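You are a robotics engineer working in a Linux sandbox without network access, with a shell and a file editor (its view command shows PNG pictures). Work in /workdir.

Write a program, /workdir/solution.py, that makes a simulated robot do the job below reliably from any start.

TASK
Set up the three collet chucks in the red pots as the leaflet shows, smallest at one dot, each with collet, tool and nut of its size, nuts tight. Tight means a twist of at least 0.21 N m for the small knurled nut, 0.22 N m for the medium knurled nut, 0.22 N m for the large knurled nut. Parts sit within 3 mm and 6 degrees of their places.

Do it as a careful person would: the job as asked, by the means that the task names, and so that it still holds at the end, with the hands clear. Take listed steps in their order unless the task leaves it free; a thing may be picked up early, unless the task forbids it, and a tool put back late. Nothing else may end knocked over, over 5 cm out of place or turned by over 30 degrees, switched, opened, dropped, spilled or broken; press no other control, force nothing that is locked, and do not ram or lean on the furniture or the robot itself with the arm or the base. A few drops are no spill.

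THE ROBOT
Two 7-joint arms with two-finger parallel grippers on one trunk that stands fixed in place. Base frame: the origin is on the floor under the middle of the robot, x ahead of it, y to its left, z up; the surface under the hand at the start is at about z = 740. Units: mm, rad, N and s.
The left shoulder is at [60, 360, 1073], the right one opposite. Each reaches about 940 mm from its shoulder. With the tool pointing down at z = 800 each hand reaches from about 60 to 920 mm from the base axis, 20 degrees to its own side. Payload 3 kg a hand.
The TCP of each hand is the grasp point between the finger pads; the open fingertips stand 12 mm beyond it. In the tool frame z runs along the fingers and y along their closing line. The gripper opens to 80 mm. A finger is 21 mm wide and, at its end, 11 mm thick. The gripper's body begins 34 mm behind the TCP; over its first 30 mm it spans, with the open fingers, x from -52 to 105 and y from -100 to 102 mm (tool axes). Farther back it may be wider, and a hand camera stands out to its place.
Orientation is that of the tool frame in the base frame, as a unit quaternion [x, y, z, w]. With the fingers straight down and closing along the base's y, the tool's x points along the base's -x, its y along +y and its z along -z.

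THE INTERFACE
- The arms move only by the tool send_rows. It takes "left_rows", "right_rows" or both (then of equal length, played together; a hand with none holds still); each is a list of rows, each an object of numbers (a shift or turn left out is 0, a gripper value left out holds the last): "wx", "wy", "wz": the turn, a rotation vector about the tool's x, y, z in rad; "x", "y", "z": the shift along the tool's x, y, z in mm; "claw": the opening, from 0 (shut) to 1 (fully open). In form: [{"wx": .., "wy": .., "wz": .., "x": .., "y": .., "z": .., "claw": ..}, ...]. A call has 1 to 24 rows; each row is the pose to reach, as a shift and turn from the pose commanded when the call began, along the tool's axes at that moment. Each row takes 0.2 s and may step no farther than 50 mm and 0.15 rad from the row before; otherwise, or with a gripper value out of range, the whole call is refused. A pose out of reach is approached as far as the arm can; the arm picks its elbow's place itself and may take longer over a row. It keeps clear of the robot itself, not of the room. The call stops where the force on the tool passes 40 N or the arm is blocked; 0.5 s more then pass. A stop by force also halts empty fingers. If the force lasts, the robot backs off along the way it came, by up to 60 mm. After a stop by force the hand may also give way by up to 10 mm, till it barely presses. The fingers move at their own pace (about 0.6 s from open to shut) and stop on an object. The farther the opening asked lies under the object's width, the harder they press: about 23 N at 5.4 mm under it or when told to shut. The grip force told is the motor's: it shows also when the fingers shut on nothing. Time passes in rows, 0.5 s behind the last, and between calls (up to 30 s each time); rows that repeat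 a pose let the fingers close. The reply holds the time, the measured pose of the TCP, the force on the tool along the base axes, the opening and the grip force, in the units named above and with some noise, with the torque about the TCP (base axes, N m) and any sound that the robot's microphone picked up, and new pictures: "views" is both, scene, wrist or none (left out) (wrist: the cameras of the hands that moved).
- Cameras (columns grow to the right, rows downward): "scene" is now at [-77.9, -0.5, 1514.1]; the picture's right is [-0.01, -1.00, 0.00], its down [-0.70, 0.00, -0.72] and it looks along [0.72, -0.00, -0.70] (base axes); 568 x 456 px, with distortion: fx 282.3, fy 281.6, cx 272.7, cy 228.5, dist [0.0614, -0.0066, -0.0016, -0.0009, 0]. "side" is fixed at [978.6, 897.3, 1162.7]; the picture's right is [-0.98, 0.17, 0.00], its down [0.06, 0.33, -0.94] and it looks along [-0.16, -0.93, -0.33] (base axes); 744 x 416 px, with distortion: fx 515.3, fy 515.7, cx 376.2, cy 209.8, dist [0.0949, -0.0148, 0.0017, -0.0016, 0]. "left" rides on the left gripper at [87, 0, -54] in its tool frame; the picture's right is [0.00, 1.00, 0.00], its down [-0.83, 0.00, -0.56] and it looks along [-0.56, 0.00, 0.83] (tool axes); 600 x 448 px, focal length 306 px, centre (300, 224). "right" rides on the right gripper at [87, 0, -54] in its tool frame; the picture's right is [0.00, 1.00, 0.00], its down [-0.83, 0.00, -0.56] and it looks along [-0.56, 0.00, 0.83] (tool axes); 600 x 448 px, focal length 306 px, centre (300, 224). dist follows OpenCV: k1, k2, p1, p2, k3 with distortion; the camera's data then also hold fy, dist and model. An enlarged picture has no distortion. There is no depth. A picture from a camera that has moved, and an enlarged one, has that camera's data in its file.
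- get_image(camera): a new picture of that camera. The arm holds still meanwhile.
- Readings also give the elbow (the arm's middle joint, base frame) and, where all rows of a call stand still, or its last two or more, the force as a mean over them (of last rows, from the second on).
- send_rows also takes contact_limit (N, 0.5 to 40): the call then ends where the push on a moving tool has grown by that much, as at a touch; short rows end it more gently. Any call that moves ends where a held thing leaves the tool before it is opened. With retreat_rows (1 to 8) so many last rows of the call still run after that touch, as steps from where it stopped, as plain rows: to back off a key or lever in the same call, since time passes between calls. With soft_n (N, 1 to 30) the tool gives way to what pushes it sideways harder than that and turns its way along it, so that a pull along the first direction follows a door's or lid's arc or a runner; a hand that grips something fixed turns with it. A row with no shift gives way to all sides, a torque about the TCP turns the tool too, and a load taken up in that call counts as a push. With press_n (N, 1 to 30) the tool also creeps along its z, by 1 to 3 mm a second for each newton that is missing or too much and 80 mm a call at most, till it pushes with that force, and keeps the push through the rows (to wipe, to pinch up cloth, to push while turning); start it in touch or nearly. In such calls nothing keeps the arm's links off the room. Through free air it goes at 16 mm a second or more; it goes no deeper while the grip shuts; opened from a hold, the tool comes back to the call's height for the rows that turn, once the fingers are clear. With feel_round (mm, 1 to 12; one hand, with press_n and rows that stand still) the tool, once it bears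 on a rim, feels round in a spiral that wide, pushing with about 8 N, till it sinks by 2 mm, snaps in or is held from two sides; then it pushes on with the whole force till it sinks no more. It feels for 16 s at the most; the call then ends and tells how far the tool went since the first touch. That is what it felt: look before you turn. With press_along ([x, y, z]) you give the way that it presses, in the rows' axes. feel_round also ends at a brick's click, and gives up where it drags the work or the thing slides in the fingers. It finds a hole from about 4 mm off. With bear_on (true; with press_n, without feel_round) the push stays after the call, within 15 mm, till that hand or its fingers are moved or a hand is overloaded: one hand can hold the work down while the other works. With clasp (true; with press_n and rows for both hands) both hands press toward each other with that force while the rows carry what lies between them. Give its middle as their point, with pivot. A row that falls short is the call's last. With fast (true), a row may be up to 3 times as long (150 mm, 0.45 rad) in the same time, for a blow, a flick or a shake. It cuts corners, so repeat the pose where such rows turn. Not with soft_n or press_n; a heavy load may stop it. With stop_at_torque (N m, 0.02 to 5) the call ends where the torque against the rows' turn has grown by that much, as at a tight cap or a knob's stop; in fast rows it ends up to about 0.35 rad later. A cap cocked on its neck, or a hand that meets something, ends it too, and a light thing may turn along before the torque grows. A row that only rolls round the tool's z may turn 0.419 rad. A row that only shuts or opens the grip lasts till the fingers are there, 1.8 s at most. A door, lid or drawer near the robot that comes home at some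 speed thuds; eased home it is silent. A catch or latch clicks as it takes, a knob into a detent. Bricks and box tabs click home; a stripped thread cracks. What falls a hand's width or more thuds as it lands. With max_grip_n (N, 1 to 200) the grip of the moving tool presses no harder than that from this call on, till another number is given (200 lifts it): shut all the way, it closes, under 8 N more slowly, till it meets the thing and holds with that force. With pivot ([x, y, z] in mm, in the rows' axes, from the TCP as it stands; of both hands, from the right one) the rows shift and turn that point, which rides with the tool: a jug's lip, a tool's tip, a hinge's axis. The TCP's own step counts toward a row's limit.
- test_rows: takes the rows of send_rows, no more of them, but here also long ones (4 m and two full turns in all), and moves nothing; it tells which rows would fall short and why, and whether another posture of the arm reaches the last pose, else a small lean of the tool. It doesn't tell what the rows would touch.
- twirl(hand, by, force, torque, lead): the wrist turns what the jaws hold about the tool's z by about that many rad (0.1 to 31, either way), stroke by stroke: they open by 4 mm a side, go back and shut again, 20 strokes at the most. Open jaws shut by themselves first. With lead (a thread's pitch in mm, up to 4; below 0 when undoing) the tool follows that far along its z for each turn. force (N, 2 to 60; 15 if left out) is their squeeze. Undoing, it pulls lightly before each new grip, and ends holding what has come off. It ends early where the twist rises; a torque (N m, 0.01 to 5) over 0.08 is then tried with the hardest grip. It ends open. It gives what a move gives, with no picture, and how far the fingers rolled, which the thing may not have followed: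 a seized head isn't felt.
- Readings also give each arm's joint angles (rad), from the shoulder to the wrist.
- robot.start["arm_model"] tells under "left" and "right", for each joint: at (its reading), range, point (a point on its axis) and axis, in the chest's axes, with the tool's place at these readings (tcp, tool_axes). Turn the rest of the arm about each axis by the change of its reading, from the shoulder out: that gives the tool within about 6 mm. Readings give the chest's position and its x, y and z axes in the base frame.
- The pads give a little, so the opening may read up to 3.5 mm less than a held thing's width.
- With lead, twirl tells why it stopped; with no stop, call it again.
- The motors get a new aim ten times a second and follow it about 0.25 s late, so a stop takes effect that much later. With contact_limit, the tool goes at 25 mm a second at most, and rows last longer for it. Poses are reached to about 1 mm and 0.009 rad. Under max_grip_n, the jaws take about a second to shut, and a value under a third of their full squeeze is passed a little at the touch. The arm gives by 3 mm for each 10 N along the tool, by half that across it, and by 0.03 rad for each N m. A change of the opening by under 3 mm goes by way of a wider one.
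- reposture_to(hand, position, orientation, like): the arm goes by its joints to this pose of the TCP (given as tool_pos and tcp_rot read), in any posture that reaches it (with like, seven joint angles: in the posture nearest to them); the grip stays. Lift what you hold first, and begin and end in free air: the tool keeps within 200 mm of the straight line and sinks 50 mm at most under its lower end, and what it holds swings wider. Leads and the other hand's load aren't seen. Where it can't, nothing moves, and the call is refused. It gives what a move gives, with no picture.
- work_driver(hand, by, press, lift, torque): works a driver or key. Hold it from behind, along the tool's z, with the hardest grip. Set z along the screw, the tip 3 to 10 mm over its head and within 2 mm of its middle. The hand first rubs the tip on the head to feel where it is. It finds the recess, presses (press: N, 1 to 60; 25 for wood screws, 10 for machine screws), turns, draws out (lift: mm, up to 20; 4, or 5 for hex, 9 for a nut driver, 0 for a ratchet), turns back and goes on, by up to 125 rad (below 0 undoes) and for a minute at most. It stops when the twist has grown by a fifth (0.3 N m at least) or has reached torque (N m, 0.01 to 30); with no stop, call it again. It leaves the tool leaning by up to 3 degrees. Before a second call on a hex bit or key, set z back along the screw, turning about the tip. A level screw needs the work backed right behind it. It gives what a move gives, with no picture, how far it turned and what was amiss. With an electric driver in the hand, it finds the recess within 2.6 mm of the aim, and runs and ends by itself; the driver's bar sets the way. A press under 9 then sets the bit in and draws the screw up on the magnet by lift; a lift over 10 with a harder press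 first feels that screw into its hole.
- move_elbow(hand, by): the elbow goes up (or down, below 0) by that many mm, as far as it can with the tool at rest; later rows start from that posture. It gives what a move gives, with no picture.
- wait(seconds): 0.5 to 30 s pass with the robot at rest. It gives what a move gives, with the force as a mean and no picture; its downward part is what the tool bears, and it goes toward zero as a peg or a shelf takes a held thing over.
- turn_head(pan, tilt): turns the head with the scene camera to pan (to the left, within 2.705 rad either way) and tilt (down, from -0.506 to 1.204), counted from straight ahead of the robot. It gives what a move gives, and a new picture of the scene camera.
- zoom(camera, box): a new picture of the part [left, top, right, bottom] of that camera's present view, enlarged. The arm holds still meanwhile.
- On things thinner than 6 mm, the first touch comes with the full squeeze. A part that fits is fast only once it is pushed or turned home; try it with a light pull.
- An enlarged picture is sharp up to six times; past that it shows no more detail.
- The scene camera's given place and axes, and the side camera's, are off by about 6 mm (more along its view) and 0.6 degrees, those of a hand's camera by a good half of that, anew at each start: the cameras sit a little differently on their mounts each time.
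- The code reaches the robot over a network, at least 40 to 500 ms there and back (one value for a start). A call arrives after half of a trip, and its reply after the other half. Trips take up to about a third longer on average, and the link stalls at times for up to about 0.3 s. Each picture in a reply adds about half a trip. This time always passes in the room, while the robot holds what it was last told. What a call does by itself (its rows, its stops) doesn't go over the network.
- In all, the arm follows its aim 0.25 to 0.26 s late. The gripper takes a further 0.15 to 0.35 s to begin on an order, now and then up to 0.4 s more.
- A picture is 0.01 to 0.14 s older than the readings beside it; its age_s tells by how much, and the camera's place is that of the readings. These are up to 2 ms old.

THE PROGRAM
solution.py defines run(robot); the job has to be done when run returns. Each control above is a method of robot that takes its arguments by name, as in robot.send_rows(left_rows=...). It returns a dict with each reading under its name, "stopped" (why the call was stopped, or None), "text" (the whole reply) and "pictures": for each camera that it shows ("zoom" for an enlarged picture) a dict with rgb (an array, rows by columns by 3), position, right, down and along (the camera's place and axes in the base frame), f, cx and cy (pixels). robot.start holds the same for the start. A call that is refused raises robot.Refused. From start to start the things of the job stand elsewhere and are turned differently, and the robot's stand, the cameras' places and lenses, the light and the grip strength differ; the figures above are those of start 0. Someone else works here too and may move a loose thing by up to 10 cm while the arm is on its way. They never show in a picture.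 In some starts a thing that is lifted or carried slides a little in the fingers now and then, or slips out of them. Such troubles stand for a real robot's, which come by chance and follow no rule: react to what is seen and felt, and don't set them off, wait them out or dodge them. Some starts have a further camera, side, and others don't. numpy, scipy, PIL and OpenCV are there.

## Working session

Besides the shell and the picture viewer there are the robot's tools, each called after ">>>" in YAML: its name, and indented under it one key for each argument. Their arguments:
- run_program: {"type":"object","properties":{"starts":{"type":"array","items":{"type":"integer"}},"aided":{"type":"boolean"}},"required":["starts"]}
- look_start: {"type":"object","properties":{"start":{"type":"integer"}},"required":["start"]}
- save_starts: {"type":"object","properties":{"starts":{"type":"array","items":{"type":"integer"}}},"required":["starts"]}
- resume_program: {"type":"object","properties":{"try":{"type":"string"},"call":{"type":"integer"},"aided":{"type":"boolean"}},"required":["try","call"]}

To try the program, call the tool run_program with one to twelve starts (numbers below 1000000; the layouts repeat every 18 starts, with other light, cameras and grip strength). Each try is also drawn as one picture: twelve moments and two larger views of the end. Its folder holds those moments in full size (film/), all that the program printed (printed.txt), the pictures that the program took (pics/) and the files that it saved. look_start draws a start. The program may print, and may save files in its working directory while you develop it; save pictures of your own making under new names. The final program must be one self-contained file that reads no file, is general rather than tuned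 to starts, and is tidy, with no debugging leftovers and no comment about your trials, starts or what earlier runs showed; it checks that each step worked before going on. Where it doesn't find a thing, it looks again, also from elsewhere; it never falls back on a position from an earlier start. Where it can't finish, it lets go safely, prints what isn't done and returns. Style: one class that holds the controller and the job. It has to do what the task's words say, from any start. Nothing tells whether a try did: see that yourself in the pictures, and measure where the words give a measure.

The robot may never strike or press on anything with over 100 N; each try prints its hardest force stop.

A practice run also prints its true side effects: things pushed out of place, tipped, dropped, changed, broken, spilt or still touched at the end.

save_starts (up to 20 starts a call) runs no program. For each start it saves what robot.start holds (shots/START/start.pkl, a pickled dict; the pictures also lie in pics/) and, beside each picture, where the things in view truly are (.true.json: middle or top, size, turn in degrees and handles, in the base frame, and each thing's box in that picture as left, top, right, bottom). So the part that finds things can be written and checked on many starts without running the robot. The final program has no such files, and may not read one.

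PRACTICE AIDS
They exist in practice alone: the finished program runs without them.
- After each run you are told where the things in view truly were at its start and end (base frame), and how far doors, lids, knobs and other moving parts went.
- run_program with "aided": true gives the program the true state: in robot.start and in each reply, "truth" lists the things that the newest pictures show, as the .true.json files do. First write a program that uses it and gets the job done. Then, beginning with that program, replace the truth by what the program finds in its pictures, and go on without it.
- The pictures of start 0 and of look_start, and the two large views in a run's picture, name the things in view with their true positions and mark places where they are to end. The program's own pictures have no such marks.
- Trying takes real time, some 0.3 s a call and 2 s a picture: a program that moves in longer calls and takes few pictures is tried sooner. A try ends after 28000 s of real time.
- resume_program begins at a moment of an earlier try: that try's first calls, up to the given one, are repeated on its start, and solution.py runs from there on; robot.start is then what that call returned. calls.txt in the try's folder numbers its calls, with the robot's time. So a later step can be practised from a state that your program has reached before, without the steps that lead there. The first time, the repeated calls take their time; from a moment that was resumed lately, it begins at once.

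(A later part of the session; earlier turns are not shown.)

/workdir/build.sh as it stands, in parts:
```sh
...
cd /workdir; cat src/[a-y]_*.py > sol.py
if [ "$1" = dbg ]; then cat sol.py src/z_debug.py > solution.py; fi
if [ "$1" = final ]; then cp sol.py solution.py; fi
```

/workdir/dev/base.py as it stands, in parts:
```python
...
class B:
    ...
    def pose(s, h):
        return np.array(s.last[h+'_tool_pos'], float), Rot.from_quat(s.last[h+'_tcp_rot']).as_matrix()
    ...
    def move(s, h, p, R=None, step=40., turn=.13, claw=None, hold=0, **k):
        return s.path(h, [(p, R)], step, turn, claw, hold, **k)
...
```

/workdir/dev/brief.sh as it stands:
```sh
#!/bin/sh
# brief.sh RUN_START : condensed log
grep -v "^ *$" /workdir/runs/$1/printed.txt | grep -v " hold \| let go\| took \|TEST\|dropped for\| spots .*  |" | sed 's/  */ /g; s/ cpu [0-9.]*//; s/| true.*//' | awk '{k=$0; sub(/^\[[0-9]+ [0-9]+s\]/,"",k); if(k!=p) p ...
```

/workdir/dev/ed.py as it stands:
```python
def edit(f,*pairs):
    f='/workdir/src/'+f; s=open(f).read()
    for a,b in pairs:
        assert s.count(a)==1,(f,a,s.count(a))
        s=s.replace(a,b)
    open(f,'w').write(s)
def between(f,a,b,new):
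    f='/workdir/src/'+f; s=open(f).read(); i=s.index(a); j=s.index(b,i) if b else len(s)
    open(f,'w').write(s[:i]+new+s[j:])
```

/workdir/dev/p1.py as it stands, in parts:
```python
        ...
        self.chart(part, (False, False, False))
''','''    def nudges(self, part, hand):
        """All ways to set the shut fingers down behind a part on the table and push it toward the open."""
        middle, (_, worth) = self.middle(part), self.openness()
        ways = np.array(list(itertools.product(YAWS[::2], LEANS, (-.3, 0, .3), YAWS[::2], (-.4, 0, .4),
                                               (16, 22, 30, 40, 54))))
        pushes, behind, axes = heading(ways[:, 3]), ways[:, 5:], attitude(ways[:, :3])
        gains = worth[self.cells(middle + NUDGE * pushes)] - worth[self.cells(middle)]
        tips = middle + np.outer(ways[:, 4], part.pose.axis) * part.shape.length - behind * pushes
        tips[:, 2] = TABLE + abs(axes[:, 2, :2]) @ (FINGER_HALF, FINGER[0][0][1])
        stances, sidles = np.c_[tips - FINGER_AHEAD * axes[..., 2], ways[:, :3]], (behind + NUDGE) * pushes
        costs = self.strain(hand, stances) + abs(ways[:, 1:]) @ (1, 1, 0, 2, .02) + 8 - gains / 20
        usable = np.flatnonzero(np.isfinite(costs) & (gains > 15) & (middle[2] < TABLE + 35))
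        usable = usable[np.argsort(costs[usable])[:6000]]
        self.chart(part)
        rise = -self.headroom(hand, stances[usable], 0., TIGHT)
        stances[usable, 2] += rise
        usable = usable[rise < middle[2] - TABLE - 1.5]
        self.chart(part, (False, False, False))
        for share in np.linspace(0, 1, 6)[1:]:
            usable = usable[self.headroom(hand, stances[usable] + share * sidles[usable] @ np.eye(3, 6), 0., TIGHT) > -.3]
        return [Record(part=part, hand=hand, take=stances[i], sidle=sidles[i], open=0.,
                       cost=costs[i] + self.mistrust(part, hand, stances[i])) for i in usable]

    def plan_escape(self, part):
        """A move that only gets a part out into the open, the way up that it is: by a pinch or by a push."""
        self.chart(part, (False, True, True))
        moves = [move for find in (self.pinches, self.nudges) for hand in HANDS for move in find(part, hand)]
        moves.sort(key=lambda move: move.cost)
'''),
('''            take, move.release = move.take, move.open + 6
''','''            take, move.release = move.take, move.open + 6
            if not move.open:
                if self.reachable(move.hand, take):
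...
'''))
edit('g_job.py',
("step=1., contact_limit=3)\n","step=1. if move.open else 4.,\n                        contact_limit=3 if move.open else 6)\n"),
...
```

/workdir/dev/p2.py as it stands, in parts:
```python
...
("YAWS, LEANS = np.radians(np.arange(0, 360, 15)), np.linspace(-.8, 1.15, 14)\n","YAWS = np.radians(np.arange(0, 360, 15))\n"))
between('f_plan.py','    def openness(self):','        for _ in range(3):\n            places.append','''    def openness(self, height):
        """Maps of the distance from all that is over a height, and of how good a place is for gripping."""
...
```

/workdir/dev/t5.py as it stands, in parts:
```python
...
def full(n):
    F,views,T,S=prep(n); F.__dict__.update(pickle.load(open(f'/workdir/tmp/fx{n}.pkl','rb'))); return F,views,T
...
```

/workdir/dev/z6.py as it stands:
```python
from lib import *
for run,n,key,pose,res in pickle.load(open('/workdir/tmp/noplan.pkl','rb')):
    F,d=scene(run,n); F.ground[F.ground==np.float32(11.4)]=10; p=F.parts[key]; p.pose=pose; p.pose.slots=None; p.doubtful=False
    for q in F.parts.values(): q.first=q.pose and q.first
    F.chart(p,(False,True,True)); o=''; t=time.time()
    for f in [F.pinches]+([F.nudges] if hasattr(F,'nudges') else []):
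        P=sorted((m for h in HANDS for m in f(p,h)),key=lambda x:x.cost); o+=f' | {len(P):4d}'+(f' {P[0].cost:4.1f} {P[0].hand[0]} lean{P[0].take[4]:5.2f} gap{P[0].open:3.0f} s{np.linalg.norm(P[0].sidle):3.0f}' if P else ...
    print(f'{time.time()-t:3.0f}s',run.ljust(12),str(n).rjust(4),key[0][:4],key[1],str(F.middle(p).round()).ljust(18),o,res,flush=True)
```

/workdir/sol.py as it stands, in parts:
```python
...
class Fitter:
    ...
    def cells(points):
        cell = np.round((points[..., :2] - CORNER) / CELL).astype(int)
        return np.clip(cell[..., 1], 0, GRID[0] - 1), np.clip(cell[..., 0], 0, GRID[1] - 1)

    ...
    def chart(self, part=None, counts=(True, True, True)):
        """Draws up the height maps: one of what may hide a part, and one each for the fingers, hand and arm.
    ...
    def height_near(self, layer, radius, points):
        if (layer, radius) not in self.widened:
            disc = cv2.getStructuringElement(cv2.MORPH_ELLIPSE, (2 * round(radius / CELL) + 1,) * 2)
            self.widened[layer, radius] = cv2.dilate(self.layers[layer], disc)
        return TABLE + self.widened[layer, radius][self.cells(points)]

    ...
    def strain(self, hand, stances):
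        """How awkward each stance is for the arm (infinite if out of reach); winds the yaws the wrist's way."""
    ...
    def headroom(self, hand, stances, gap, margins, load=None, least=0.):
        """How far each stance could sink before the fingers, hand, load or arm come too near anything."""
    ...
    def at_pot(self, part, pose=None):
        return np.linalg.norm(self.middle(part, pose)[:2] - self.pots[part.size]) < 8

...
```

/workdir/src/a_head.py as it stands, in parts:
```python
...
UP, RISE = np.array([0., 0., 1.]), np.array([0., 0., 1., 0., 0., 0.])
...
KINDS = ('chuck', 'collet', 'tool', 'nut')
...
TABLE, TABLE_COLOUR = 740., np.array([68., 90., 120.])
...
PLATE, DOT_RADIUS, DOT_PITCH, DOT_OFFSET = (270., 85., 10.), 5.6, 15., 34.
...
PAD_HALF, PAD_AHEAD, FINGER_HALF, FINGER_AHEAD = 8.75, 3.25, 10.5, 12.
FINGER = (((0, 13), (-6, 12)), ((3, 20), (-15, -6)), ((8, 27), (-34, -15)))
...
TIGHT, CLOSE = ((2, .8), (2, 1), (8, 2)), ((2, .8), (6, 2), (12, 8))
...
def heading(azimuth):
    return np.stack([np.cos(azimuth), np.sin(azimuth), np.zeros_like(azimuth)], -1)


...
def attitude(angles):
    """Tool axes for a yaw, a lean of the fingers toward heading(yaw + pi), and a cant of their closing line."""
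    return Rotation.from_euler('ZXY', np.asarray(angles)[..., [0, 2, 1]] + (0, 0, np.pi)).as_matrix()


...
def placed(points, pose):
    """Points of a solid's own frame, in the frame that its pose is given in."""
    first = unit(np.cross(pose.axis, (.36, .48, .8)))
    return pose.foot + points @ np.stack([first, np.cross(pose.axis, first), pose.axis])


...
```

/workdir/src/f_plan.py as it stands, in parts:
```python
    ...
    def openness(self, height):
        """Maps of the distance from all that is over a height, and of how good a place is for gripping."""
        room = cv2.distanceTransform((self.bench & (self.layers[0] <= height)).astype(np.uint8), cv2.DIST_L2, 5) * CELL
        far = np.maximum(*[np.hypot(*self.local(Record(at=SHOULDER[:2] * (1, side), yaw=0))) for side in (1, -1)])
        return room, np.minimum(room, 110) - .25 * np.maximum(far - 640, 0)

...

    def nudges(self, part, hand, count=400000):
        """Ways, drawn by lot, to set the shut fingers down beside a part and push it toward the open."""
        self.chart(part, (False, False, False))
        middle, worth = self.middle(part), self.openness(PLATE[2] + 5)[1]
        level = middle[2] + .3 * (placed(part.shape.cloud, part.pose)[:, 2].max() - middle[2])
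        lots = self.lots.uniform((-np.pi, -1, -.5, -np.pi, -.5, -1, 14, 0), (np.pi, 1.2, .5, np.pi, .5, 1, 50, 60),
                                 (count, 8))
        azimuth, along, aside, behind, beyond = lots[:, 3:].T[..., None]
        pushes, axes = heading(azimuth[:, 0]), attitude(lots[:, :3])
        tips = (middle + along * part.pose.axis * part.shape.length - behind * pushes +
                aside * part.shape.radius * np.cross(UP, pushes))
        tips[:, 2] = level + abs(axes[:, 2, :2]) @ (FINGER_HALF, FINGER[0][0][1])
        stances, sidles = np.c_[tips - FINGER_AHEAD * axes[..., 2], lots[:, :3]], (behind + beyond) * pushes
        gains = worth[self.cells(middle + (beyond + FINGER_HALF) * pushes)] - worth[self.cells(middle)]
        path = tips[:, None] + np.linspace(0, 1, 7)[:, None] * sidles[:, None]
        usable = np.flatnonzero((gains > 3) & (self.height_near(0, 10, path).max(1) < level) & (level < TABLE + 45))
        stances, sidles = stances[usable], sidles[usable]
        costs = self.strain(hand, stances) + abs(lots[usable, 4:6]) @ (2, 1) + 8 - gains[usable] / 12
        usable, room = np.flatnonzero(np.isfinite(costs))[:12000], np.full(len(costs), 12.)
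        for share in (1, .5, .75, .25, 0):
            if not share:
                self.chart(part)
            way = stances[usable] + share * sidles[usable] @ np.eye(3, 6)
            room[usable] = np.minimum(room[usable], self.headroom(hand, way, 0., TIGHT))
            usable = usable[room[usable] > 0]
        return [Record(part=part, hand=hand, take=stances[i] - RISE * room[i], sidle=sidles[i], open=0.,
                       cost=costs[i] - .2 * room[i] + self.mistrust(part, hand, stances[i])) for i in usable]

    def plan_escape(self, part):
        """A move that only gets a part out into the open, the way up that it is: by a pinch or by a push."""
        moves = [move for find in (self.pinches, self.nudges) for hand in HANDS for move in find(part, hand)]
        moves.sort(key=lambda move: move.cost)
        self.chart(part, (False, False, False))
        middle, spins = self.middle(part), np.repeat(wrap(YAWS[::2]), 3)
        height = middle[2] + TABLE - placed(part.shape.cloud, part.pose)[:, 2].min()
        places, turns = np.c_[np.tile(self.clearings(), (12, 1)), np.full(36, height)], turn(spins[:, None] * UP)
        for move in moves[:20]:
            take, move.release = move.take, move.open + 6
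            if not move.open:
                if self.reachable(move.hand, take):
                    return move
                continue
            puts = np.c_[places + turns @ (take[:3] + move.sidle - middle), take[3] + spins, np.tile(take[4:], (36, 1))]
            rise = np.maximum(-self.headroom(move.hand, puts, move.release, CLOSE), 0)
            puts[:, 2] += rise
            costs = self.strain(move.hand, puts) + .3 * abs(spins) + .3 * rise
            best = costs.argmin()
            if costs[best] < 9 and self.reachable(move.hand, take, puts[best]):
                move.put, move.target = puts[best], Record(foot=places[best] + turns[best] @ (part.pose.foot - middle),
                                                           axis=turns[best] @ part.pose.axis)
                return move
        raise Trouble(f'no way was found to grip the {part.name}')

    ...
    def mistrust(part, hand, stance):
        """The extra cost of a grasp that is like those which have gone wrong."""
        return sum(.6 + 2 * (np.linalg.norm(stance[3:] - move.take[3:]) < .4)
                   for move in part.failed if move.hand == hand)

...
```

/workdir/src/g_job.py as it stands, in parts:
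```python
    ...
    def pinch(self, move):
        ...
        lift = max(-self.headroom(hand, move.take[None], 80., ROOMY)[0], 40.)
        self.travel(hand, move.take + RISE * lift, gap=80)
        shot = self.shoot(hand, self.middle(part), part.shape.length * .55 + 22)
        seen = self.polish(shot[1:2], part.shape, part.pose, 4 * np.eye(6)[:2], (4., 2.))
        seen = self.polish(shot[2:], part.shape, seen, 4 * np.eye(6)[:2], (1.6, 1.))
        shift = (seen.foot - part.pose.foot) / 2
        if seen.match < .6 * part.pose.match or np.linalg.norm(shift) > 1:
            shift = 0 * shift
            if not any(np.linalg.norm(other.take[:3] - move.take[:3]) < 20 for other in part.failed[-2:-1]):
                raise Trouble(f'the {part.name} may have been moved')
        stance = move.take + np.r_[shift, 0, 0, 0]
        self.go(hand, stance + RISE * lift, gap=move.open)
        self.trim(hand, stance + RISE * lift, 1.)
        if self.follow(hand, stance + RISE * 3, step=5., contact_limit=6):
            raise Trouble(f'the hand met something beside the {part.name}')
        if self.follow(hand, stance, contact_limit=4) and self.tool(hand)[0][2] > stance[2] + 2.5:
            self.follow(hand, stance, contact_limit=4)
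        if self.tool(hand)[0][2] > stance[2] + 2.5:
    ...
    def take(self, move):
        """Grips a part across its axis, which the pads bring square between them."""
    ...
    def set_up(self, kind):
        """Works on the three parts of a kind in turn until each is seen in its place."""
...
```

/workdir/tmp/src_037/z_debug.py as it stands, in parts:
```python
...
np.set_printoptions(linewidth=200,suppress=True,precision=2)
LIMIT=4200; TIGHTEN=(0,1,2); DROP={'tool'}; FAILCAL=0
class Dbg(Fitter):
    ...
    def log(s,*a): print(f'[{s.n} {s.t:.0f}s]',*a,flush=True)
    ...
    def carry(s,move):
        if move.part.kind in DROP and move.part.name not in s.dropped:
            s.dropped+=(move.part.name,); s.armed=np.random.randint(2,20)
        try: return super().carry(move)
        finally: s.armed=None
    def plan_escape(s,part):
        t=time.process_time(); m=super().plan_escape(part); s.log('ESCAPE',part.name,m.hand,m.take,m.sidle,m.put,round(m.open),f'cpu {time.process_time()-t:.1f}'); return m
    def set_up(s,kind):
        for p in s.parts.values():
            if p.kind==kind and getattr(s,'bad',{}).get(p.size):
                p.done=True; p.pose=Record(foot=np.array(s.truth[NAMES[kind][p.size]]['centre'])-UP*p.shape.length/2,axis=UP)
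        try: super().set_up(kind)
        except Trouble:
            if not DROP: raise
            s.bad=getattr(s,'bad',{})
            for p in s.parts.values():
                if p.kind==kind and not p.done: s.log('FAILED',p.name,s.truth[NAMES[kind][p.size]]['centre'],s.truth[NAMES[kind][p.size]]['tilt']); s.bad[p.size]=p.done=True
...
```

```bash
cd /workdir/dev && sh brief.sh 036_start76 170 | sed -n '/^\[2[3-9][0-9] /p;/^\[3[0-9][0-9] /p;/again/p' | head -30
```

```text
[238 322s] = large chuck [ 570. -140. 805.] t0 m0.45 E[-0. -0. 0.1] tt0 sl 178/179
[238 322s] spots collet (662,-170)632 (582,-378)247 (700,-322)175 (758,574)-43 (766,574)-41 (764,574)-42 (762,574)-44 (760,574)-44 (752,574)-42 (754,574)-42 (756,574)-44 
[250 337s] insp collet [ 662. -170. 754.] 1:0.29/12 2:0.54/73
[262 357s] insp collet [ 582. -378. 754.] 1:0.49/54
[274 371s] insp collet [ 700. -322. 754.] 0:0.45/38
[274 371s] = large collet [ 661. -169. 757.] t0 m0.54 E[-0.5 -0.2 0. ] tt0
[274 371s] = medium collet [ 584. -379. 756.] t0 m0.49 E[-0.1 -0.3 -0.2] tt0
[274 371s] = small collet [ 700. -322. 754.] t0 m0.45 E[-0.6 -0.4 -0.2] tt0
[274 371s] NOPLAN small collet
[275 371s] ESCAPE small collet right [ 700.74 -322.38 770.32 0. 0.1 0. ] [ 0. -0. -0.] [438.32 2. 770.32 0. 0.1 0. ] 22
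[302 417s] = small collet [439. 2. 754.] t0 m0.58 E[ 0.2 -0.3 -0.2] tt0
[303 417s] PLAN small collet right (0, 0, None) [439.22 1.71 769.25 0.52 -0. 0. ] [570.73 39.82 868.65 0.52 -0. 0. ] 33 33 cost 1.4
[331 451s] = small collet [570. 40. 852.] t0 m0.41 E[0.4 0.1 0.3] tt0
[332 451s] PLAN medium collet right (0, 0, None) [ 583.92 -379.28 773.25 0.52 -0. 0. ] [569.88 -49.99 868.5 0.79 -0. 0. ] 37 37 cost 1.4
[361 487s] = medium collet [570. -50. 851.] t0 m0.46 E[-0.3 -0. 0.6] tt0
[362 487s] PLAN large collet right (0, 5, None) [ 661.7 -169.05 775.74 0.52 0.09 0. ] [ 570.22 -139.87 869.35 0.52 0.09 0. ] 34 42 cost 2.2
[395 528s] = large collet [ 570. -140. 849.] t1 m0.55 E[-0.1 -0.2 0.5] tt0
[395 528s] spots tool (660,-330)97 (660,-386)85 (660,-274)70 (570,40)0 
[675 1099s] send_rows stopped in row 3 (left hand): it sank and bears again, or is held from two sides; the commanded pose [567.2, -50.5, 880.3] [0.9, -1.4, -0.5] 33.5 
```

```bash
cd /workdir/dev && cat > p3.py <<'E'
from ed import *
between('f_plan.py','    def nudges(self, part','    def plan_escape','''    def nudges(self, part, hand):
        """Ways, drawn by lot, to set the shut fingers down beside a part and push it toward the open."""
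        self.chart(part, (False, False, False))
        middle, worth = self.middle(part), self.openness(PLATE[2] + 5)[1]
        level = middle[2] + .3 * (placed(part.shape.cloud, part.pose)[:, 2].max() - middle[2])
        azimuth, along, aside, behind, beyond = self.lots.uniform((0, -.5, -1, 14, 0), (2 * np.pi, .5, 1, 50, 60),
                                                                  (30000, 5)).T[..., None]
        pushes = heading(azimuth[:, 0])
        tips = (middle + along * part.shape.length * part.pose.axis - behind * pushes +
                aside * part.shape.radius * np.cross(UP, pushes))
        gains = worth[self.cells(middle + (beyond + FINGER_HALF) * pushes)] - worth[self.cells(middle)]
        sidles = (behind + beyond) * pushes
        path = tips[:, None] + np.linspace(0, 1, 7)[:, None] * sidles[:, None]
        strokes = np.flatnonzero((gains > 3) & (self.height_near(0, 10, path).max(1) < level))
        if level > TABLE + 45 or not len(strokes):
            return []
        strokes, angles = np.resize(strokes, 50000), self.lots.uniform((0, -1, -.5), (2 * np.pi, 1.2, .5), (50000, 3))
        axes, sidles = attitude(angles), sidles[strokes]
        tips = np.c_[tips[strokes, :2], level + abs(axes[:, 2, :2]) @ (FINGER_HALF, FINGER[0][0][1])]
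        stances = np.c_[tips - FINGER_AHEAD * axes[..., 2], angles]
        costs = self.strain(hand, stances) + 10 + (abs(2 * along + 0 * aside)[:, 0] + abs(aside)[:, 0] - np.minimum(gains, 60) / 15)[strokes]
        usable, room = np.flatnonzero(np.isfinite(costs))[:20000], np.full(len(costs), 12.)
        for share in (1, .5, .75, .25, 0):
            if not share:
                self.chart(part)
            way = stances[usable] + share * sidles[usable] @ np.eye(3, 6)
            room[usable] = np.minimum(room[usable], self.headroom(hand, way, 0., TIGHT))
            usable = usable[room[usable] > 0]
        return [Record(part=part, hand=hand, take=stances[i] - RISE * room[i], sidle=sidles[i], open=0.,
                       cost=costs[i] - .2 * room[i] + self.mistrust(part, hand, stances[i])) for i in usable]

''')
edit('f_plan.py',
("        costs = self.strain(hand, stances) + 10 + (abs(2 * along + 0 * aside)[:, 0] + abs(aside)[:, 0] - np.minimum(gains, 60) / 15)[strokes]\n",
 "        costs = self.strain(hand, stances) + (10 + abs(aside[:, 0]) - np.minimum(gains, 60) / 15)[strokes]\n"))
E
python p3.py && cd .. && ./build.sh && cd dev && export OMP_NUM_THREADS=1 && sed -i 's/p.doubtful=False$/p.doubtful=False; F.spots=[s for s in F.spots if not F.explained(s)]/' z6.py && timeout 570 python z6.py | cut -c1-130
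```

```text
  3s 027_start1    925 coll 1 [ 846. -108.  750.]  |    2  7.9 r lean-0.35 gap 40 s 10 |   42 10.1 r lean-0.23 gap  0 s 55 the han
  8s 027_start1   1411 tool 0 [ 686. -157.  744.]  |   11  2.6 r lean-0.20 gap 14 s  0 |   79  8.2 r lean 0.19 gap  0 s 44 the han
 12s 027_start11   511 chuc 1 [550.  93. 774.]    |  164  1.4 l lean-0.20 gap 52 s  0 |   63  7.3 l lean 0.13 gap  0 s 82 no way w
 12s 027_start11  1576 tool 2 [ 535. -207.  746.]  |   46  2.2 l lean-0.20 gap 79 s  9 |  364  7.5 l lean 0.43 gap  0 s 32 took 69
 11s 027_start11  1642 tool 0 [616. 121. 744.]    |    6  5.4 l lean 0.10 gap 28 s  0 |    5  9.2 l lean 0.06 gap  0 s 46 no way w
  6s 027_start14  1291 tool 1 [ 769. -143.  745.]  |    0                              |  377  5.4 r lean 0.53 gap  0 s 76 no way 
 15s 027_start3   1441 nut 0 [593. -42. 763.]    |    0                              |    0                              no way wa
 14s 027_start3   1551 nut 0 [604. -52. 763.]    |    0                              |    1 13.1 r lean 1.11 gap  0 s 43 no way wa
  9s 027_start6   1482 tool 0 [ 675. -121.  744.]  |    0                              |    0                              no way 
  9s 027_start6   1493 tool 1 [709. -83. 745.]    |    0                              |    0                              no way w
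 10s 029_start38   686 coll 0 [ 684. -172.  748.]  |   68  3.5 r lean 0.70 gap 36 s  4 |  200  6.0 r lean 0.42 gap  0 s 92 took 14
 12s 029_start38  1104 tool 1 [677.  66. 745.]    |   10  1.5 l lean-0.05 gap 16 s  0 |   84  7.2 l lean-0.04 gap  0 s 73 took 8.4
  5s 029_start38  1372 tool 2 [ 845. -178.  749.]  |    5  5.9 r lean-0.20 gap 79 s 15 |  193 10.2 r lean 0.62 gap  0 s 72 no way 
 12s 029_start41   728 coll 1 [651. -99. 750.]    |   76  2.7 r lean-0.20 gap 38 s  3 |   60  8.1 r lean-0.36 gap  0 s 86 the hand
  8s 029_start41   792 coll 0 [ 733. -131.  748.]  |   13  5.4 r lean-0.05 gap 36 s  1 |    9  5.8 r lean 0.04 gap  0 s101 took 28
  8s 029_start41  1211 tool 0 [666. 229. 744.]    |    0                              |    6  9.2 l lean-0.20 gap  0 s 32 no way w
  6s 029_start41  1331 tool 1 [789.  49. 745.]    |    1  5.5 l lean-0.20 gap 76 s 15 |   77  9.2 l lean-0.22 gap  0 s 67 no way w
 11s 029_start41  1450 tool 2 [ 626. -176.  745.]  |   50  3.0 r lean-0.05 gap 79 s  5 |  106  7.8 l lean 0.74 gap  0 s 90 the lar
  1s 029_start43  1375 tool 0 [840.  14. 742.]    |    0                              |    0                              no way w
 11s 029_start43  1491 tool 1 [614. -37. 756.]    |    0                              |    7  9.1 l lean 0.83 gap  0 s 21 no way w
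  8s 029_start43  1604 tool 2 [ 640. -228.  746.]  |   70  0.7 r lean 0.10 gap 79 s  1 |  139  8.4 r lean-0.11 gap  0 s 70 took 70
  9s 029_start46  1023 tool 0 [ 748. -241.  744.]  |   23  1.3 r lean-0.05 gap 14 s  0 | 1186  5.8 r lean 0.41 gap  0 s 74 took 7.
 12s 029_start50  1317 tool 2 [ 562. -193.  746.]  |    2  7.1 r lean-0.20 gap 79 s 21 | 1389  8.3 l lean 0.62 gap  0 s 80 no way 
 10s 029_start52   781 tool 0 [681. -34. 744.]    |    8  3.8 r lean-0.05 gap 72 s 19 |   55  8.0 r lean-0.38 gap  0 s 74 took 64.
 10s 029_start52  1037 tool 2 [672. -81. 746.]    |   17  2.4 r lean-0.20 gap 79 s  9 |   49  7.4 r lean 0.29 gap  0 s 63 took 70.
  7s 036_start76   274 coll 0 [ 700. -322.  754.]  |  101  0.2 r lean 0.10 gap 23 s  0 |   55  7.3 r lean 0.17 gap  0 s 59 took 16
 12s 036_start9    834 tool 0 [606.  46. 758.]    |   21  8.5 l lean-0.35 gap 72 s 16 |    1 11.3 l lean 0.88 gap  0 s 47 the smal
  1s 037_start10   750 tool 2 [881. -95. 746.]    |    0                              |  109 10.7 r lean 0.27 gap  0 s 75 no way w
  6s 037_start59   541 tool 0 [753. 204. 744.]    |   19  1.1 l lean-0.05 gap 72 s  1 |   23  7.5 l lean-0.07 gap  0 s 64 took 64.
  4s 037_start61   535 tool 0 [824. -71. 745.]    |    1  9.1 r lean-0.20 gap 72 s 21 |  109  9.4 r lean-0.55 gap  0 s 75 took 0.0
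  1s 037_start75   576 tool 1 [863.  32. 746.]    |    0                              |   13 11.7 l lean-0.38 gap  0 s 45 no way w
 10s 037_start75   694 tool 2 [ 633. -156.  747.]  |   19  0.9 r lean 0.25 gap 18 s  0 |   71  7.5 r lean 0.07 gap  0 s 80 took 10
  5s 037_start84   513 tool 0 [800.  44. 745.]    |   15  2.7 l lean-0.35 gap 72 s  4 |  260  6.6 l lean-0.10 gap  0 s 68 took 0.5
  1s 037_start84   615 tool 0 [830.  63. 742.]    |    2 10.2 l lean-0.20 gap 72 s 21 |    0                              the left
  3s 037_start84   887 tool 0 [827.  56. 753.]    |    5  8.9 l lean-0.20 gap 72 s 15 |  214  9.8 l lean-0.21 gap  0 s 69 took 0.0
 14s 037_start87   956 tool 2 [541. 163. 747.]    |   68  0.9 r lean-0.20 gap 79 s  3 | 1352  5.9 r lean 0.63 gap  0 s 88 took 71.
```

```bash
cd /workdir/dev && cat > p4.py <<'E'
from ed import *
edit('g_job.py',
("            if not any(np.linalg.norm(other.take[:3] - move.take[:3]) < 20 for other in part.failed[-2:-1]):\n",
 "            if move.open and all(np.linalg.norm(other.take[:3] - move.take[:3]) > 20 for other in part.failed[-2:-1]):\n"))
edit('z_debug.py',
("DROP={'tool'}; FAILCAL=0","DROP={'tool':2}; FAILCAL=0; LAST='tool'"),
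("move.part.name not in s.dropped:","s.dropped.count(move.part.name)<DROP[move.part.kind] and s.at_pot(move.part,move.target):"),
("np.random.randint(2,20)","np.random.randint(6,20)"),
("    def set_up(s,kind):\n","    def set_up(s,kind):\n        if KINDS.index(kind)>KINDS.index(LAST): return\n"),
("s.log('ESCAPE',part.name,m.hand,m.take,m.sidle,m.put,round(m.open),","s.log('ESCAPE' if m.open else 'NUDGE',part.name,m.hand,m.take,m.sidle,getattr(m,'put',''),round(m.open),f'cost {m.cost:.1f}',"))
E
python p4.py && cd .. && ./build.sh dbg && python dev/lint.py; grep -n "def pinch" -A36 src/g_job.py | sed -n 10,16p
```

```text
unused local read_dots view
unused local find_fixtures view
UNDEFINED follow gap
UNDEFINED follow step
unread field None
1779 lines
12-        seen = self.polish(shot[2:], part.shape, seen, 4 * np.eye(6)[:2], (1.6, 1.))
13-        shift = (seen.foot - part.pose.foot) / 2
14-        if seen.match < .6 * part.pose.match or np.linalg.norm(shift) > 1:
15-            shift = 0 * shift
16-            if move.open and all(np.linalg.norm(other.take[:3] - move.take[:3]) > 20 for other in part.failed[-2:-1]):
17-                raise Trouble(f'the {part.name} may have been moved')
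18-        stance = move.take + np.r_[shift, 0, 0, 0]
```

>>> run_program:
  starts: [84,10,75,61,6,9,14,43]
  aided: true

```text
start 84: the program ran to its end; ended at 1854 s after 1221 calls; force stops 0; side effects: none; picture: runs/038_start84/film.png
truly, at the start (base frame, mm): small collet chuck middle [655.0, 103.0, 791.0], turned -128.0 degrees; small gold collet middle [468.0, -131.0, 754.0], turned -103.0 degrees; black twist drill middle [660.0, -236.0, 778.0], turned -90.0 degrees; medium collet chuck middle [720.0, 228.0, 791.0], turned 29.0 degrees; medium gold collet middle [600.0, -390.0, 756.0], turned 16.0 degrees; silver edge finder middle [660.0, -124.0, 780.0], turned -50.0 degrees; large collet chuck middle [440.0, 89.0, 791.0], turned -134.0 degrees; large gold collet middle [654.0, -19.0, 757.0], turned -129.0 degrees; grey spot drill middle [660.0, -180.0, 781.0], turned -10.0 degrees; small knurled nut middle [484.0, -293.0, 751.0], turned -136.0 degrees; medium knurled nut middle [495.0, -57.0, 751.0], turned -16.0 degrees; large knurled nut middle [402.0, -83.0, 751.0], turned -88.0 degrees; leaflet middle [935.0, 48.0, 873.0], turned -85.0 degrees
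truly, at the end (base frame, mm): small collet chuck middle [570.0, 190.0, 805.0], turned -89.0 degrees; small gold collet middle [570.0, 190.0, 852.0], turned 17.0 degrees; black twist drill middle [570.0, 189.0, 871.0], turned 135.0 degrees; medium collet chuck middle [570.0, 100.0, 805.0], turned 90.0 degrees; medium gold collet middle [570.0, 100.0, 850.0], turned 17.0 degrees; silver edge finder middle [570.0, 100.0, 869.0], turned -50.0 degrees; large collet chuck middle [570.0, 9.0, 805.0], turned -90.0 degrees; large gold collet middle [570.0, 9.0, 849.0], turned -128.0 degrees; grey spot drill middle [570.0, 9.0, 868.0], turned 45.0 degrees; small knurled nut middle [484.0, -293.0, 751.0], turned -136.0 degrees; medium knurled nut middle [495.0, -57.0, 751.0], turned -16.0 degrees; large knurled nut middle [402.0, -83.0, 751.0], turned -88.0 degrees
1 -11.5] tt4
[1204 1827s]    send_rows stopped in row 3 (left hand): it sank and bears again, or is held from two sides; the commanded pose [565.5, 4.7, 887.8] [-0.6, 1.1, 0.9] 10.5 
[1205 1829s]  let go [566.3    4.9  896.4   -2.35   1.23  -0.  ]
[1218 1846s]  = large tool [570.   9. 868.] t0 m0.51 E[0.  0.3 0. ] tt0
Not done: small nut, medium nut, large nut
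                                                                                                                                                                                                                                                                                                                                                                                                                                                                                                                                                                                                                                                                                                                                                                                                                                                                                                                                                                                                                                                                                                                                                                                                                                                                                                                                                                                                                                                                                                                                                                                                                                                                                                                                                                                                                                                                                                                                                                                                                                                                                                                                                                                    
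END 405 MB 1221 1854.1 +++++++++---

start 10: the program ran to its end; ended at 2021 s after 1454 calls; force stops 0; side effects: none; picture: runs/038_start10/film.png
truly, at the start (base frame, mm): small collet chuck middle [665.0, 245.0, 791.0], turned -51.0 degrees; small gold collet middle [600.0, -180.0, 759.0], turned -90.0 degrees; black twist drill middle [710.0, -236.0, 778.0], turned -90.0 degrees; medium collet chuck middle [722.0, 106.0, 791.0], turned 53.0 degrees; medium gold collet middle [569.0, -241.0, 756.0], turned -18.0 degrees; silver edge finder middle [710.0, -124.0, 780.0], turned -50.0 degrees; large collet chuck middle [519.0, 242.0, 791.0], turned -124.0 degrees; large gold collet middle [535.0, -74.0, 757.0], turned 174.0 degrees; grey spot drill middle [710.0, -180.0, 781.0], turned -10.0 degrees; small knurled nut middle [507.0, -245.0, 751.0], turned 172.0 degrees; medium knurled nut middle [448.0, 24.0, 751.0], turned 92.0 degrees; large knurled nut middle [453.0, -133.0, 751.0], turned -5.0 degrees
truly, at the end (base frame, mm): small collet chuck middle [620.0, 190.0, 805.0], turned -89.0 degrees; small gold collet middle [620.0, 190.0, 852.0], turned 113.0 degrees; black twist drill middle [620.0, 190.0, 871.0], turned -140.0 degrees; medium collet chuck middle [620.0, 100.0, 805.0], turned 90.0 degrees; medium gold collet middle [620.0, 100.0, 850.0], turned -18.0 degrees; silver edge finder middle [620.0, 100.0, 869.0], turned -34.0 degrees; large collet chuck middle [620.0, 10.0, 805.0], turned -89.0 degrees; large gold collet middle [620.0, 10.0, 849.0], turned 60.0 degrees; grey spot drill middle [620.0, 10.0, 868.0], turned -10.0 degrees; small knurled nut middle [507.0, -245.0, 751.0], turned 172.0 degrees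; medium knurled nut middle [446.0, 24.0, 751.0], turned 91.0 degrees; large knurled nut middle [467.0, -152.0, 751.0], turned -6.0 degrees
    0.  ] 28 28 cost 0.5 cpu 0.6
[1430 1988s]  took 11.0 22.2 N
[1435 1993s]  hold [620.  11. 923.] t0 m0.00 E[ 0.  -0.1  0.4] tt0 | seen [621.  12. 923.] t0 m0.78 E[1.  0.5 0.3] tt0
[1438 1998s]  let go [620.8   10.2  889.7    0.52  -0.     0.  ]
[1451 2012s]  = large tool [620.  10. 868.] t0 m0.44 E[0.2 0.1 0. ] tt0
Not done: small nut, medium nut, large nut
                                                                                                                                                                                                                                                                                                                                                                                                                                                                                                                                                                                                                                                                                                                                                                                                                                                                                                                                                                                                                                                                                                                                                                                                                                                                                                                                                                                                                                                                                                                                                                                                                                                                                                                                                                                                                                                                                                                                                                         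                                                                                                                                                                                                           
END 411 MB 1454 2020.9 +++++++++---

start 75: the program ran to its end; ended at 1206 s after 911 calls; force stops 0; side effects: none; picture: runs/038_start75/film.png
truly, at the start (base frame, mm): small collet chuck middle [749.0, 29.0, 791.0], turned -92.0 degrees; small gold collet middle [632.0, -239.0, 754.0], turned -29.0 degrees; black twist drill middle [710.0, -336.0, 778.0], turned -90.0 degrees; medium collet chuck middle [801.0, 163.0, 791.0], turned 19.0 degrees; medium gold collet middle [658.0, -335.0, 756.0], turned -157.0 degrees; silver edge finder middle [710.0, -224.0, 780.0], turned -50.0 degrees; large collet chuck middle [576.0, 151.0, 791.0], turned 87.0 degrees; large gold collet middle [719.0, -142.0, 757.0], turned 166.0 degrees; grey spot drill middle [710.0, -280.0, 781.0], turned -10.0 degrees; small knurled nut middle [518.0, -388.0, 751.0], turned -79.0 degrees; medium knurled nut middle [485.0, -61.0, 751.0], turned 178.0 degrees; large knurled nut middle [532.0, -313.0, 751.0], turned -70.0 degrees
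truly, at the end (base frame, mm): small collet chuck middle [620.0, 90.0, 805.0], turned 90.0 degrees; small gold collet middle [620.0, 90.0, 852.0], turned -31.0 degrees; black twist drill middle [620.0, 89.0, 871.0], turned -3.0 degrees; medium collet chuck middle [620.0, 0.0, 805.0], turned 90.0 degrees; medium gold collet middle [620.0, -1.0, 850.0], turned 144.0 degrees; silver edge finder middle [620.0, -1.0, 869.0], turned -23.0 degrees; large collet chuck middle [620.0, -90.0, 805.0], turned 90.0 degrees; large gold collet middle [620.0, -91.0, 849.0], turned 164.0 degrees; grey spot drill middle [620.0, -91.0, 868.0], turned 13.0 degrees; small knurled nut middle [518.0, -388.0, 751.0], turned -79.0 degrees; medium knurled nut middle [485.0, -61.0, 751.0], turned 178.0 degrees; large knurled nut middle [532.0, -313.0, 751.0], turned -70.0 degrees
 -0.87   0.  ] 23 28 cost 7.7 cpu 4.9
[883 1168s]  took 10.8 44.1 N
[889 1176s]  hold [619. -89. 923.] t0 m0.00 E[0.4 0.6 1.5] tt0 | seen [619. -89. 922.] t0 m0.61 E[0.2 1.  0.9] tt0
[895 1183s]  let go [627.7  -98.5  889.8    2.35  -0.87   0.  ]
[908 1198s]  = large tool [620. -91. 868.] t0 m0.54 E[-0.4  0.4  0. ] tt0
Not done: small nut, medium nut, large nut
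                                                                                                                                                                                                                                                                                                                                                                                                                                                                                                                                                                                                                                                                                                                                                                                                                                                                                                                                                                                                                                                                                                                                                                                                                                                                                                                                                                                                                                                                                                                                                                                                                                                                                                                                                                                                                                                                                                                                                                                                                                                                                                                                                                                    
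END 408 MB 911 1205.5 +++++++++---

start 61: the program ran to its end; ended at 1884 s after 1410 calls; force stops 1, the hardest at 40 N; side effects: none; picture: runs/038_start61/film.png
truly, at the start (base frame, mm): small collet chuck middle [727.0, 75.0, 791.0], turned 81.0 degrees; small gold collet middle [660.0, -206.0, 754.0], turned 129.0 degrees; black twist drill middle [710.0, -336.0, 778.0], turned -90.0 degrees; medium collet chuck middle [748.0, 148.0, 791.0], turned -158.0 degrees; medium gold collet middle [678.0, -427.0, 756.0], turned -88.0 degrees; silver edge finder middle [710.0, -224.0, 780.0], turned -50.0 degrees; large collet chuck middle [488.0, 109.0, 762.0], turned -108.0 degrees; large gold collet middle [600.0, -224.0, 762.0], turned -90.0 degrees; grey spot drill middle [710.0, -280.0, 781.0], turned -10.0 degrees; small knurled nut middle [525.0, -235.0, 751.0], turned 174.0 degrees; medium knurled nut middle [498.0, -152.0, 751.0], turned 123.0 degrees; large knurled nut middle [519.0, -325.0, 751.0], turned 87.0 degrees
truly, at the end (base frame, mm): small collet chuck middle [619.0, 90.0, 805.0], turned 90.0 degrees; small gold collet middle [620.0, 90.0, 852.0], turned 128.0 degrees; black twist drill middle [619.0, 90.0, 871.0], turned 109.0 degrees; medium collet chuck middle [620.0, 0.0, 805.0], turned 90.0 degrees; medium gold collet middle [619.0, 0.0, 850.0], turned -89.0 degrees; silver edge finder middle [623.0, -5.0, 895.0], turned -58.0 degrees; large collet chuck middle [620.0, -90.0, 805.0], turned -90.0 degrees; large gold collet middle [620.0, -90.0, 849.0], turned -90.0 degrees; grey spot drill middle [620.0, -89.0, 868.0], turned -13.0 degrees; small knurled nut middle [525.0, -235.0, 751.0], turned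 174.0 degrees; medium knurled nut middle [498.0, -152.0, 751.0], turned 123.0 degrees; large knurled nut middle [519.0, -325.0, 751.0], turned 87.0 degrees
-280.  781.]  cpu 0.5
[1396 1862s] spots tool (620,-90)0 | true [[619.0, 90.0, 871.0], [623.0, -5.0, 895.0], [620.0, -89.0, 868.0]]
[1407 1876s] insp tool [620. -90. 867.] 2:0.37/8 cpu 0.6
[1407 1876s]  = large tool [620. -89. 868.] t0 m0.37 E[-0.   0.2  0. ] tt0
[1407 1876s] FAILED medium tool [623.0, -5.0, 895.0] 11
Not done: small nut, medium nut, large nut
                                                                                                                                                                                                                                                                                                                                                                                                                                                                                                                                                                                                                                                                                                                                                                                                                                                                                                                                                                                                                                                                                                                                                                                                                                                                                                                                                                                                                                                                                                                                                                                                                                                                                                                                                                                                                                                                                                                                                        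                                                                                                                                                                                                                            
END 429 MB 1410 1883.8 +++++++++---

start 6: the program ran to its end; ended at 3244 s after 2177 calls; force stops 0; side effects: none; picture: runs/038_start6/film.png
truly, at the start (base frame, mm): small collet chuck middle [418.0, 124.0, 791.0], turned -47.0 degrees; small gold collet middle [513.0, -270.0, 754.0], turned -56.0 degrees; black twist drill middle [660.0, -336.0, 778.0], turned -90.0 degrees; medium collet chuck middle [633.0, 150.0, 761.0], turned -94.0 degrees; medium gold collet middle [607.0, -314.0, 756.0], turned 162.0 degrees; silver edge finder middle [660.0, -224.0, 780.0], turned -50.0 degrees; large collet chuck middle [459.0, 51.0, 791.0], turned -168.0 degrees; large gold collet middle [460.0, -252.0, 757.0], turned 174.0 degrees; grey spot drill middle [660.0, -280.0, 781.0], turned -10.0 degrees; small knurled nut middle [601.0, -487.0, 751.0], turned 151.0 degrees; medium knurled nut middle [465.0, -116.0, 751.0], turned 36.0 degrees; large knurled nut middle [467.0, -328.0, 751.0], turned -173.0 degrees; leaflet middle [842.0, 44.0, 873.0], turned -101.0 degrees
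truly, at the end (base frame, mm): small collet chuck middle [571.0, 90.0, 805.0], turned -90.0 degrees; small gold collet middle [571.0, 90.0, 852.0], turned -71.0 degrees; black twist drill middle [381.0, 35.0, 744.0], turned -158.0 degrees; medium collet chuck middle [570.0, 0.0, 805.0], turned -91.0 degrees; medium gold collet middle [570.0, 0.0, 850.0], turned 101.0 degrees; silver edge finder middle [754.0, -70.0, 745.0], turned 160.0 degrees; large collet chuck middle [570.0, -90.0, 805.0], turned -90.0 degrees; large gold collet middle [570.0, -90.0, 849.0], turned 173.0 degrees; grey spot drill middle [570.0, -90.0, 868.0], turned -124.0 degrees; small knurled nut middle [601.0, -487.0, 751.0], turned 151.0 degrees; medium knurled nut middle [465.0, -116.0, 751.0], turned 36.0 degrees; large knurled nut middle [467.0, -328.0, 751.0], turned -173.0 degrees
  0.6  0.2] tt1 | seen [570. -90. 923.] t0 m0.55 E[0.2 0.2 1. ] tt1
[2161 3218s]  let go [577.7  -82.6  888.5   -2.35  -0.78   0.  ]
[2174 3235s]  = large tool [571. -90. 868.] t0 m0.52 E[ 0.6 -0.5  0. ] tt0
[2174 3235s] FAILED small tool [381.0, 35.0, 744.0] 90
[2174 3235s] FAILED medium tool [754.0, -70.0, 745.0] 90
Not done: small nut, medium nut, large nut
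                                                                                                                                                                                                                                                                                                                                                                                                                                                                                                                                                                                                                                                                                                                                                                                                                                                                                                                                                                                                                                                                                                                                                                                                                                                                                                                                                                                                                                                                                                                                                                                                                                                                                                                                                                                                                                                                                                                                                                                                                                                                                                                                                                                    
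END 491 MB 2177 3243.4 +++++++++---

start 9: the program ran to its end; ended at 957 s after 706 calls; force stops 0; side effects: none; picture: runs/038_start9/film.png
truly, at the start (base frame, mm): small collet chuck middle [580.0, 476.0, 791.0], turned 127.0 degrees; small gold collet middle [514.0, -182.0, 754.0], turned -147.0 degrees; black twist drill middle [660.0, -236.0, 778.0], turned -90.0 degrees; medium collet chuck middle [706.0, 444.0, 791.0], turned 26.0 degrees; medium gold collet middle [601.0, -265.0, 756.0], turned -164.0 degrees; silver edge finder middle [660.0, -124.0, 780.0], turned -50.0 degrees; large collet chuck middle [469.0, 449.0, 791.0], turned -92.0 degrees; large gold collet middle [495.0, -114.0, 757.0], turned 148.0 degrees; grey spot drill middle [660.0, -180.0, 781.0], turned -10.0 degrees; small knurled nut middle [404.0, -310.0, 751.0], turned -168.0 degrees; medium knurled nut middle [393.0, 58.0, 751.0], turned 92.0 degrees; large knurled nut middle [408.0, -207.0, 751.0], turned 34.0 degrees; leaflet middle [911.0, 46.0, 873.0], turned -79.0 degrees
truly, at the end (base frame, mm): small collet chuck middle [570.0, 190.0, 805.0], turned 90.0 degrees; small gold collet middle [570.0, 190.0, 852.0], turned -147.0 degrees; black twist drill middle [570.0, 190.0, 871.0], turned 132.0 degrees; medium collet chuck middle [571.0, 100.0, 805.0], turned 90.0 degrees; medium gold collet middle [571.0, 100.0, 850.0], turned -165.0 degrees; silver edge finder middle [571.0, 100.0, 869.0], turned -42.0 degrees; large collet chuck middle [570.0, 10.0, 805.0], turned -90.0 degrees; large gold collet middle [570.0, 9.0, 849.0], turned 148.0 degrees; grey spot drill middle [570.0, 10.0, 868.0], turned -7.0 degrees; small knurled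 nut middle [404.0, -310.0, 751.0], turned -168.0 degrees; medium knurled nut middle [393.0, 58.0, 751.0], turned 92.0 degrees; large knurled nut middle [408.0, -207.0, 751.0], turned 34.0 degrees
1s] DROP at [569.7   10.   935.    -0.26   0.01  -0.  ]
dropped for practice; trying again
[692 937s] insp tool [ 660. -180.  781.]  cpu 0.4
[692 937s] spots tool (570,10)0 | true [[570.0, 190.0, 871.0], [571.0, 100.0, 869.0], [570.0, 10.0, 868.0]]
[703 949s]  = large tool [570.  10. 868.] t0 m0.52 E[-0.1 -0.3  0. ] tt0
Not done: small nut, medium nut, large nut
                                                                                                                                                                                                                                                                                                                                                                                                                                                                                                                                                                                                                                                                                                                                                                                                                                                                                                                                                                                                                                                                                                                                                                                                                                                                                                                                                                                                                                                                                                                                                                                                                                                                                                                                                                                                                                                                                                              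                                                                                                                                                                                                                                                                      
END 405 MB 706 956.6 +++++++++---

start 14: the program ran to its end; ended at 2627 s after 1760 calls; force stops 0; side effects: none; picture: runs/038_start14/film.png
truly, at the start (base frame, mm): small collet chuck middle [627.0, 83.0, 791.0], turned -65.0 degrees; small gold collet middle [581.0, -311.0, 754.0], turned 78.0 degrees; black twist drill middle [660.0, -386.0, 778.0], turned -90.0 degrees; medium collet chuck middle [691.0, 9.0, 791.0], turned 16.0 degrees; medium gold collet middle [484.0, -373.0, 756.0], turned -67.0 degrees; silver edge finder middle [660.0, -274.0, 780.0], turned -50.0 degrees; large collet chuck middle [450.0, 20.0, 791.0], turned -91.0 degrees; large gold collet middle [678.0, -175.0, 757.0], turned 91.0 degrees; grey spot drill middle [660.0, -330.0, 781.0], turned -10.0 degrees; small knurled nut middle [395.0, -473.0, 751.0], turned -17.0 degrees; medium knurled nut middle [391.0, -104.0, 751.0], turned -153.0 degrees; large knurled nut middle [391.0, -317.0, 751.0], turned 49.0 degrees; leaflet middle [883.0, 37.0, 873.0], turned -94.0 degrees
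truly, at the end (base frame, mm): small collet chuck middle [570.0, 40.0, 805.0], turned -89.0 degrees; small gold collet middle [570.0, 40.0, 852.0], turned 78.0 degrees; black twist drill middle [570.0, 39.0, 871.0], turned 145.0 degrees; medium collet chuck middle [571.0, -50.0, 805.0], turned 90.0 degrees; medium gold collet middle [571.0, -50.0, 850.0], turned -66.0 degrees; silver edge finder middle [454.0, -158.0, 745.0], turned -54.0 degrees; large collet chuck middle [570.0, -140.0, 805.0], turned -91.0 degrees; large gold collet middle [570.0, -140.0, 849.0], turned 89.0 degrees; grey spot drill middle [570.0, -140.0, 868.0], turned 169.0 degrees; small knurled nut middle [395.0, -473.0, 751.0], turned -17.0 degrees; medium knurled nut middle [391.0, -104.0, 751.0], turned -153.0 degrees; large knurled nut middle [391.0, -317.0, 751.0], turned 49.0 degrees
sank and bears again, or is held from two sides; the commanded pos [572.4, -154.4, 885.2] [0.6, -0.1, 0.6] 10.0 
[1744 2602s]  let go [ 572.7  -154.4   885.2     1.83   -0.88   -0.  ]
[1757 2620s]  = large tool [ 570. -140.  868.] t0 m0.41 E[-0.2 -0.4  0. ] tt0
[1757 2620s] FAILED medium tool [454.0, -158.0, 745.0] 90
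Not done: small nut, medium nut, large nut
                                                                                                                                                                                                                                                                                                                                                                                                                                                                                                                                                                                                                                                                                                                                                                                                                                                                                                                                                                                                                                                                                                                                                                                                                                                                                                                                                                                                                                                                                                                                                                                                                                                                                                                                                                                                                                                                                                                                                                                                                                                                                                                                                                                    
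END 474 MB 1760 2627.2 +++++++++---

start 43: the program ran to its end; ended at 1468 s after 967 calls; force stops 1, the hardest at 40 N; side effects: none; picture: runs/038_start43/film.png
truly, at the start (base frame, mm): small collet chuck middle [727.0, 75.0, 791.0], turned 81.0 degrees; small gold collet middle [660.0, -206.0, 754.0], turned 129.0 degrees; black twist drill middle [710.0, -336.0, 778.0], turned -90.0 degrees; medium collet chuck middle [748.0, 148.0, 791.0], turned -158.0 degrees; medium gold collet middle [678.0, -427.0, 756.0], turned -88.0 degrees; silver edge finder middle [710.0, -224.0, 780.0], turned -50.0 degrees; large collet chuck middle [488.0, 109.0, 762.0], turned -108.0 degrees; large gold collet middle [600.0, -224.0, 762.0], turned -90.0 degrees; grey spot drill middle [710.0, -280.0, 781.0], turned -10.0 degrees; small knurled nut middle [525.0, -235.0, 751.0], turned 174.0 degrees; medium knurled nut middle [498.0, -152.0, 751.0], turned 123.0 degrees; large knurled nut middle [519.0, -325.0, 751.0], turned 87.0 degrees
truly, at the end (base frame, mm): small collet chuck middle [620.0, 90.0, 805.0], turned 90.0 degrees; small gold collet middle [620.0, 89.0, 852.0], turned 114.0 degrees; black twist drill middle [666.0, 0.0, 744.0], turned 0.0 degrees; medium collet chuck middle [620.0, 0.0, 805.0], turned 90.0 degrees; medium gold collet middle [619.0, 0.0, 850.0], turned -73.0 degrees; silver edge finder middle [619.0, 0.0, 869.0], turned -50.0 degrees; large collet chuck middle [620.0, -90.0, 805.0], turned -90.0 degrees; large gold collet middle [620.0, -90.0, 849.0], turned -90.0 degrees; grey spot drill middle [620.0, -90.0, 868.0], turned -10.0 degrees; small knurled nut middle [525.0, -235.0, 751.0], turned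 174.0 degrees; medium knurled nut middle [498.0, -152.0, 751.0], turned 123.0 degrees; large knurled nut middle [519.0, -325.0, 751.0], turned 87.0 degrees
426s] NOPLAN small tool
[951 1426s] ESCAPE small tool left [680.39  16.17 755.67  -3.14  -0.35   0.  ] [-16.    -0.04   0.  ] [486.55 -45.5  757.41  -4.19  -0.35   0.  ] 72 cost 18.1 cpu 4.0
[961 1456s]  took 0.0 30.5 N
the fingers missed the small tool; trying again
[962 1457s] FAILED small tool [666.0, 0.0, 744.0] 90
Not done: small nut, medium nut, large nut
                                                                                                                                                                                                                                                                                                                                                                                                                                                                                                                                                                                                                                                                                                                                                                                                                                                                                                                                                                                                                                                                                                                                                                                                                                                                                                                                                                                                                                                                                                                                                                                                                                                                                                                                                                                                                                                                                                                                                       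                                                                                                                                                                                                                             
END 449 MB 967 1468.3 +++++++++---
```

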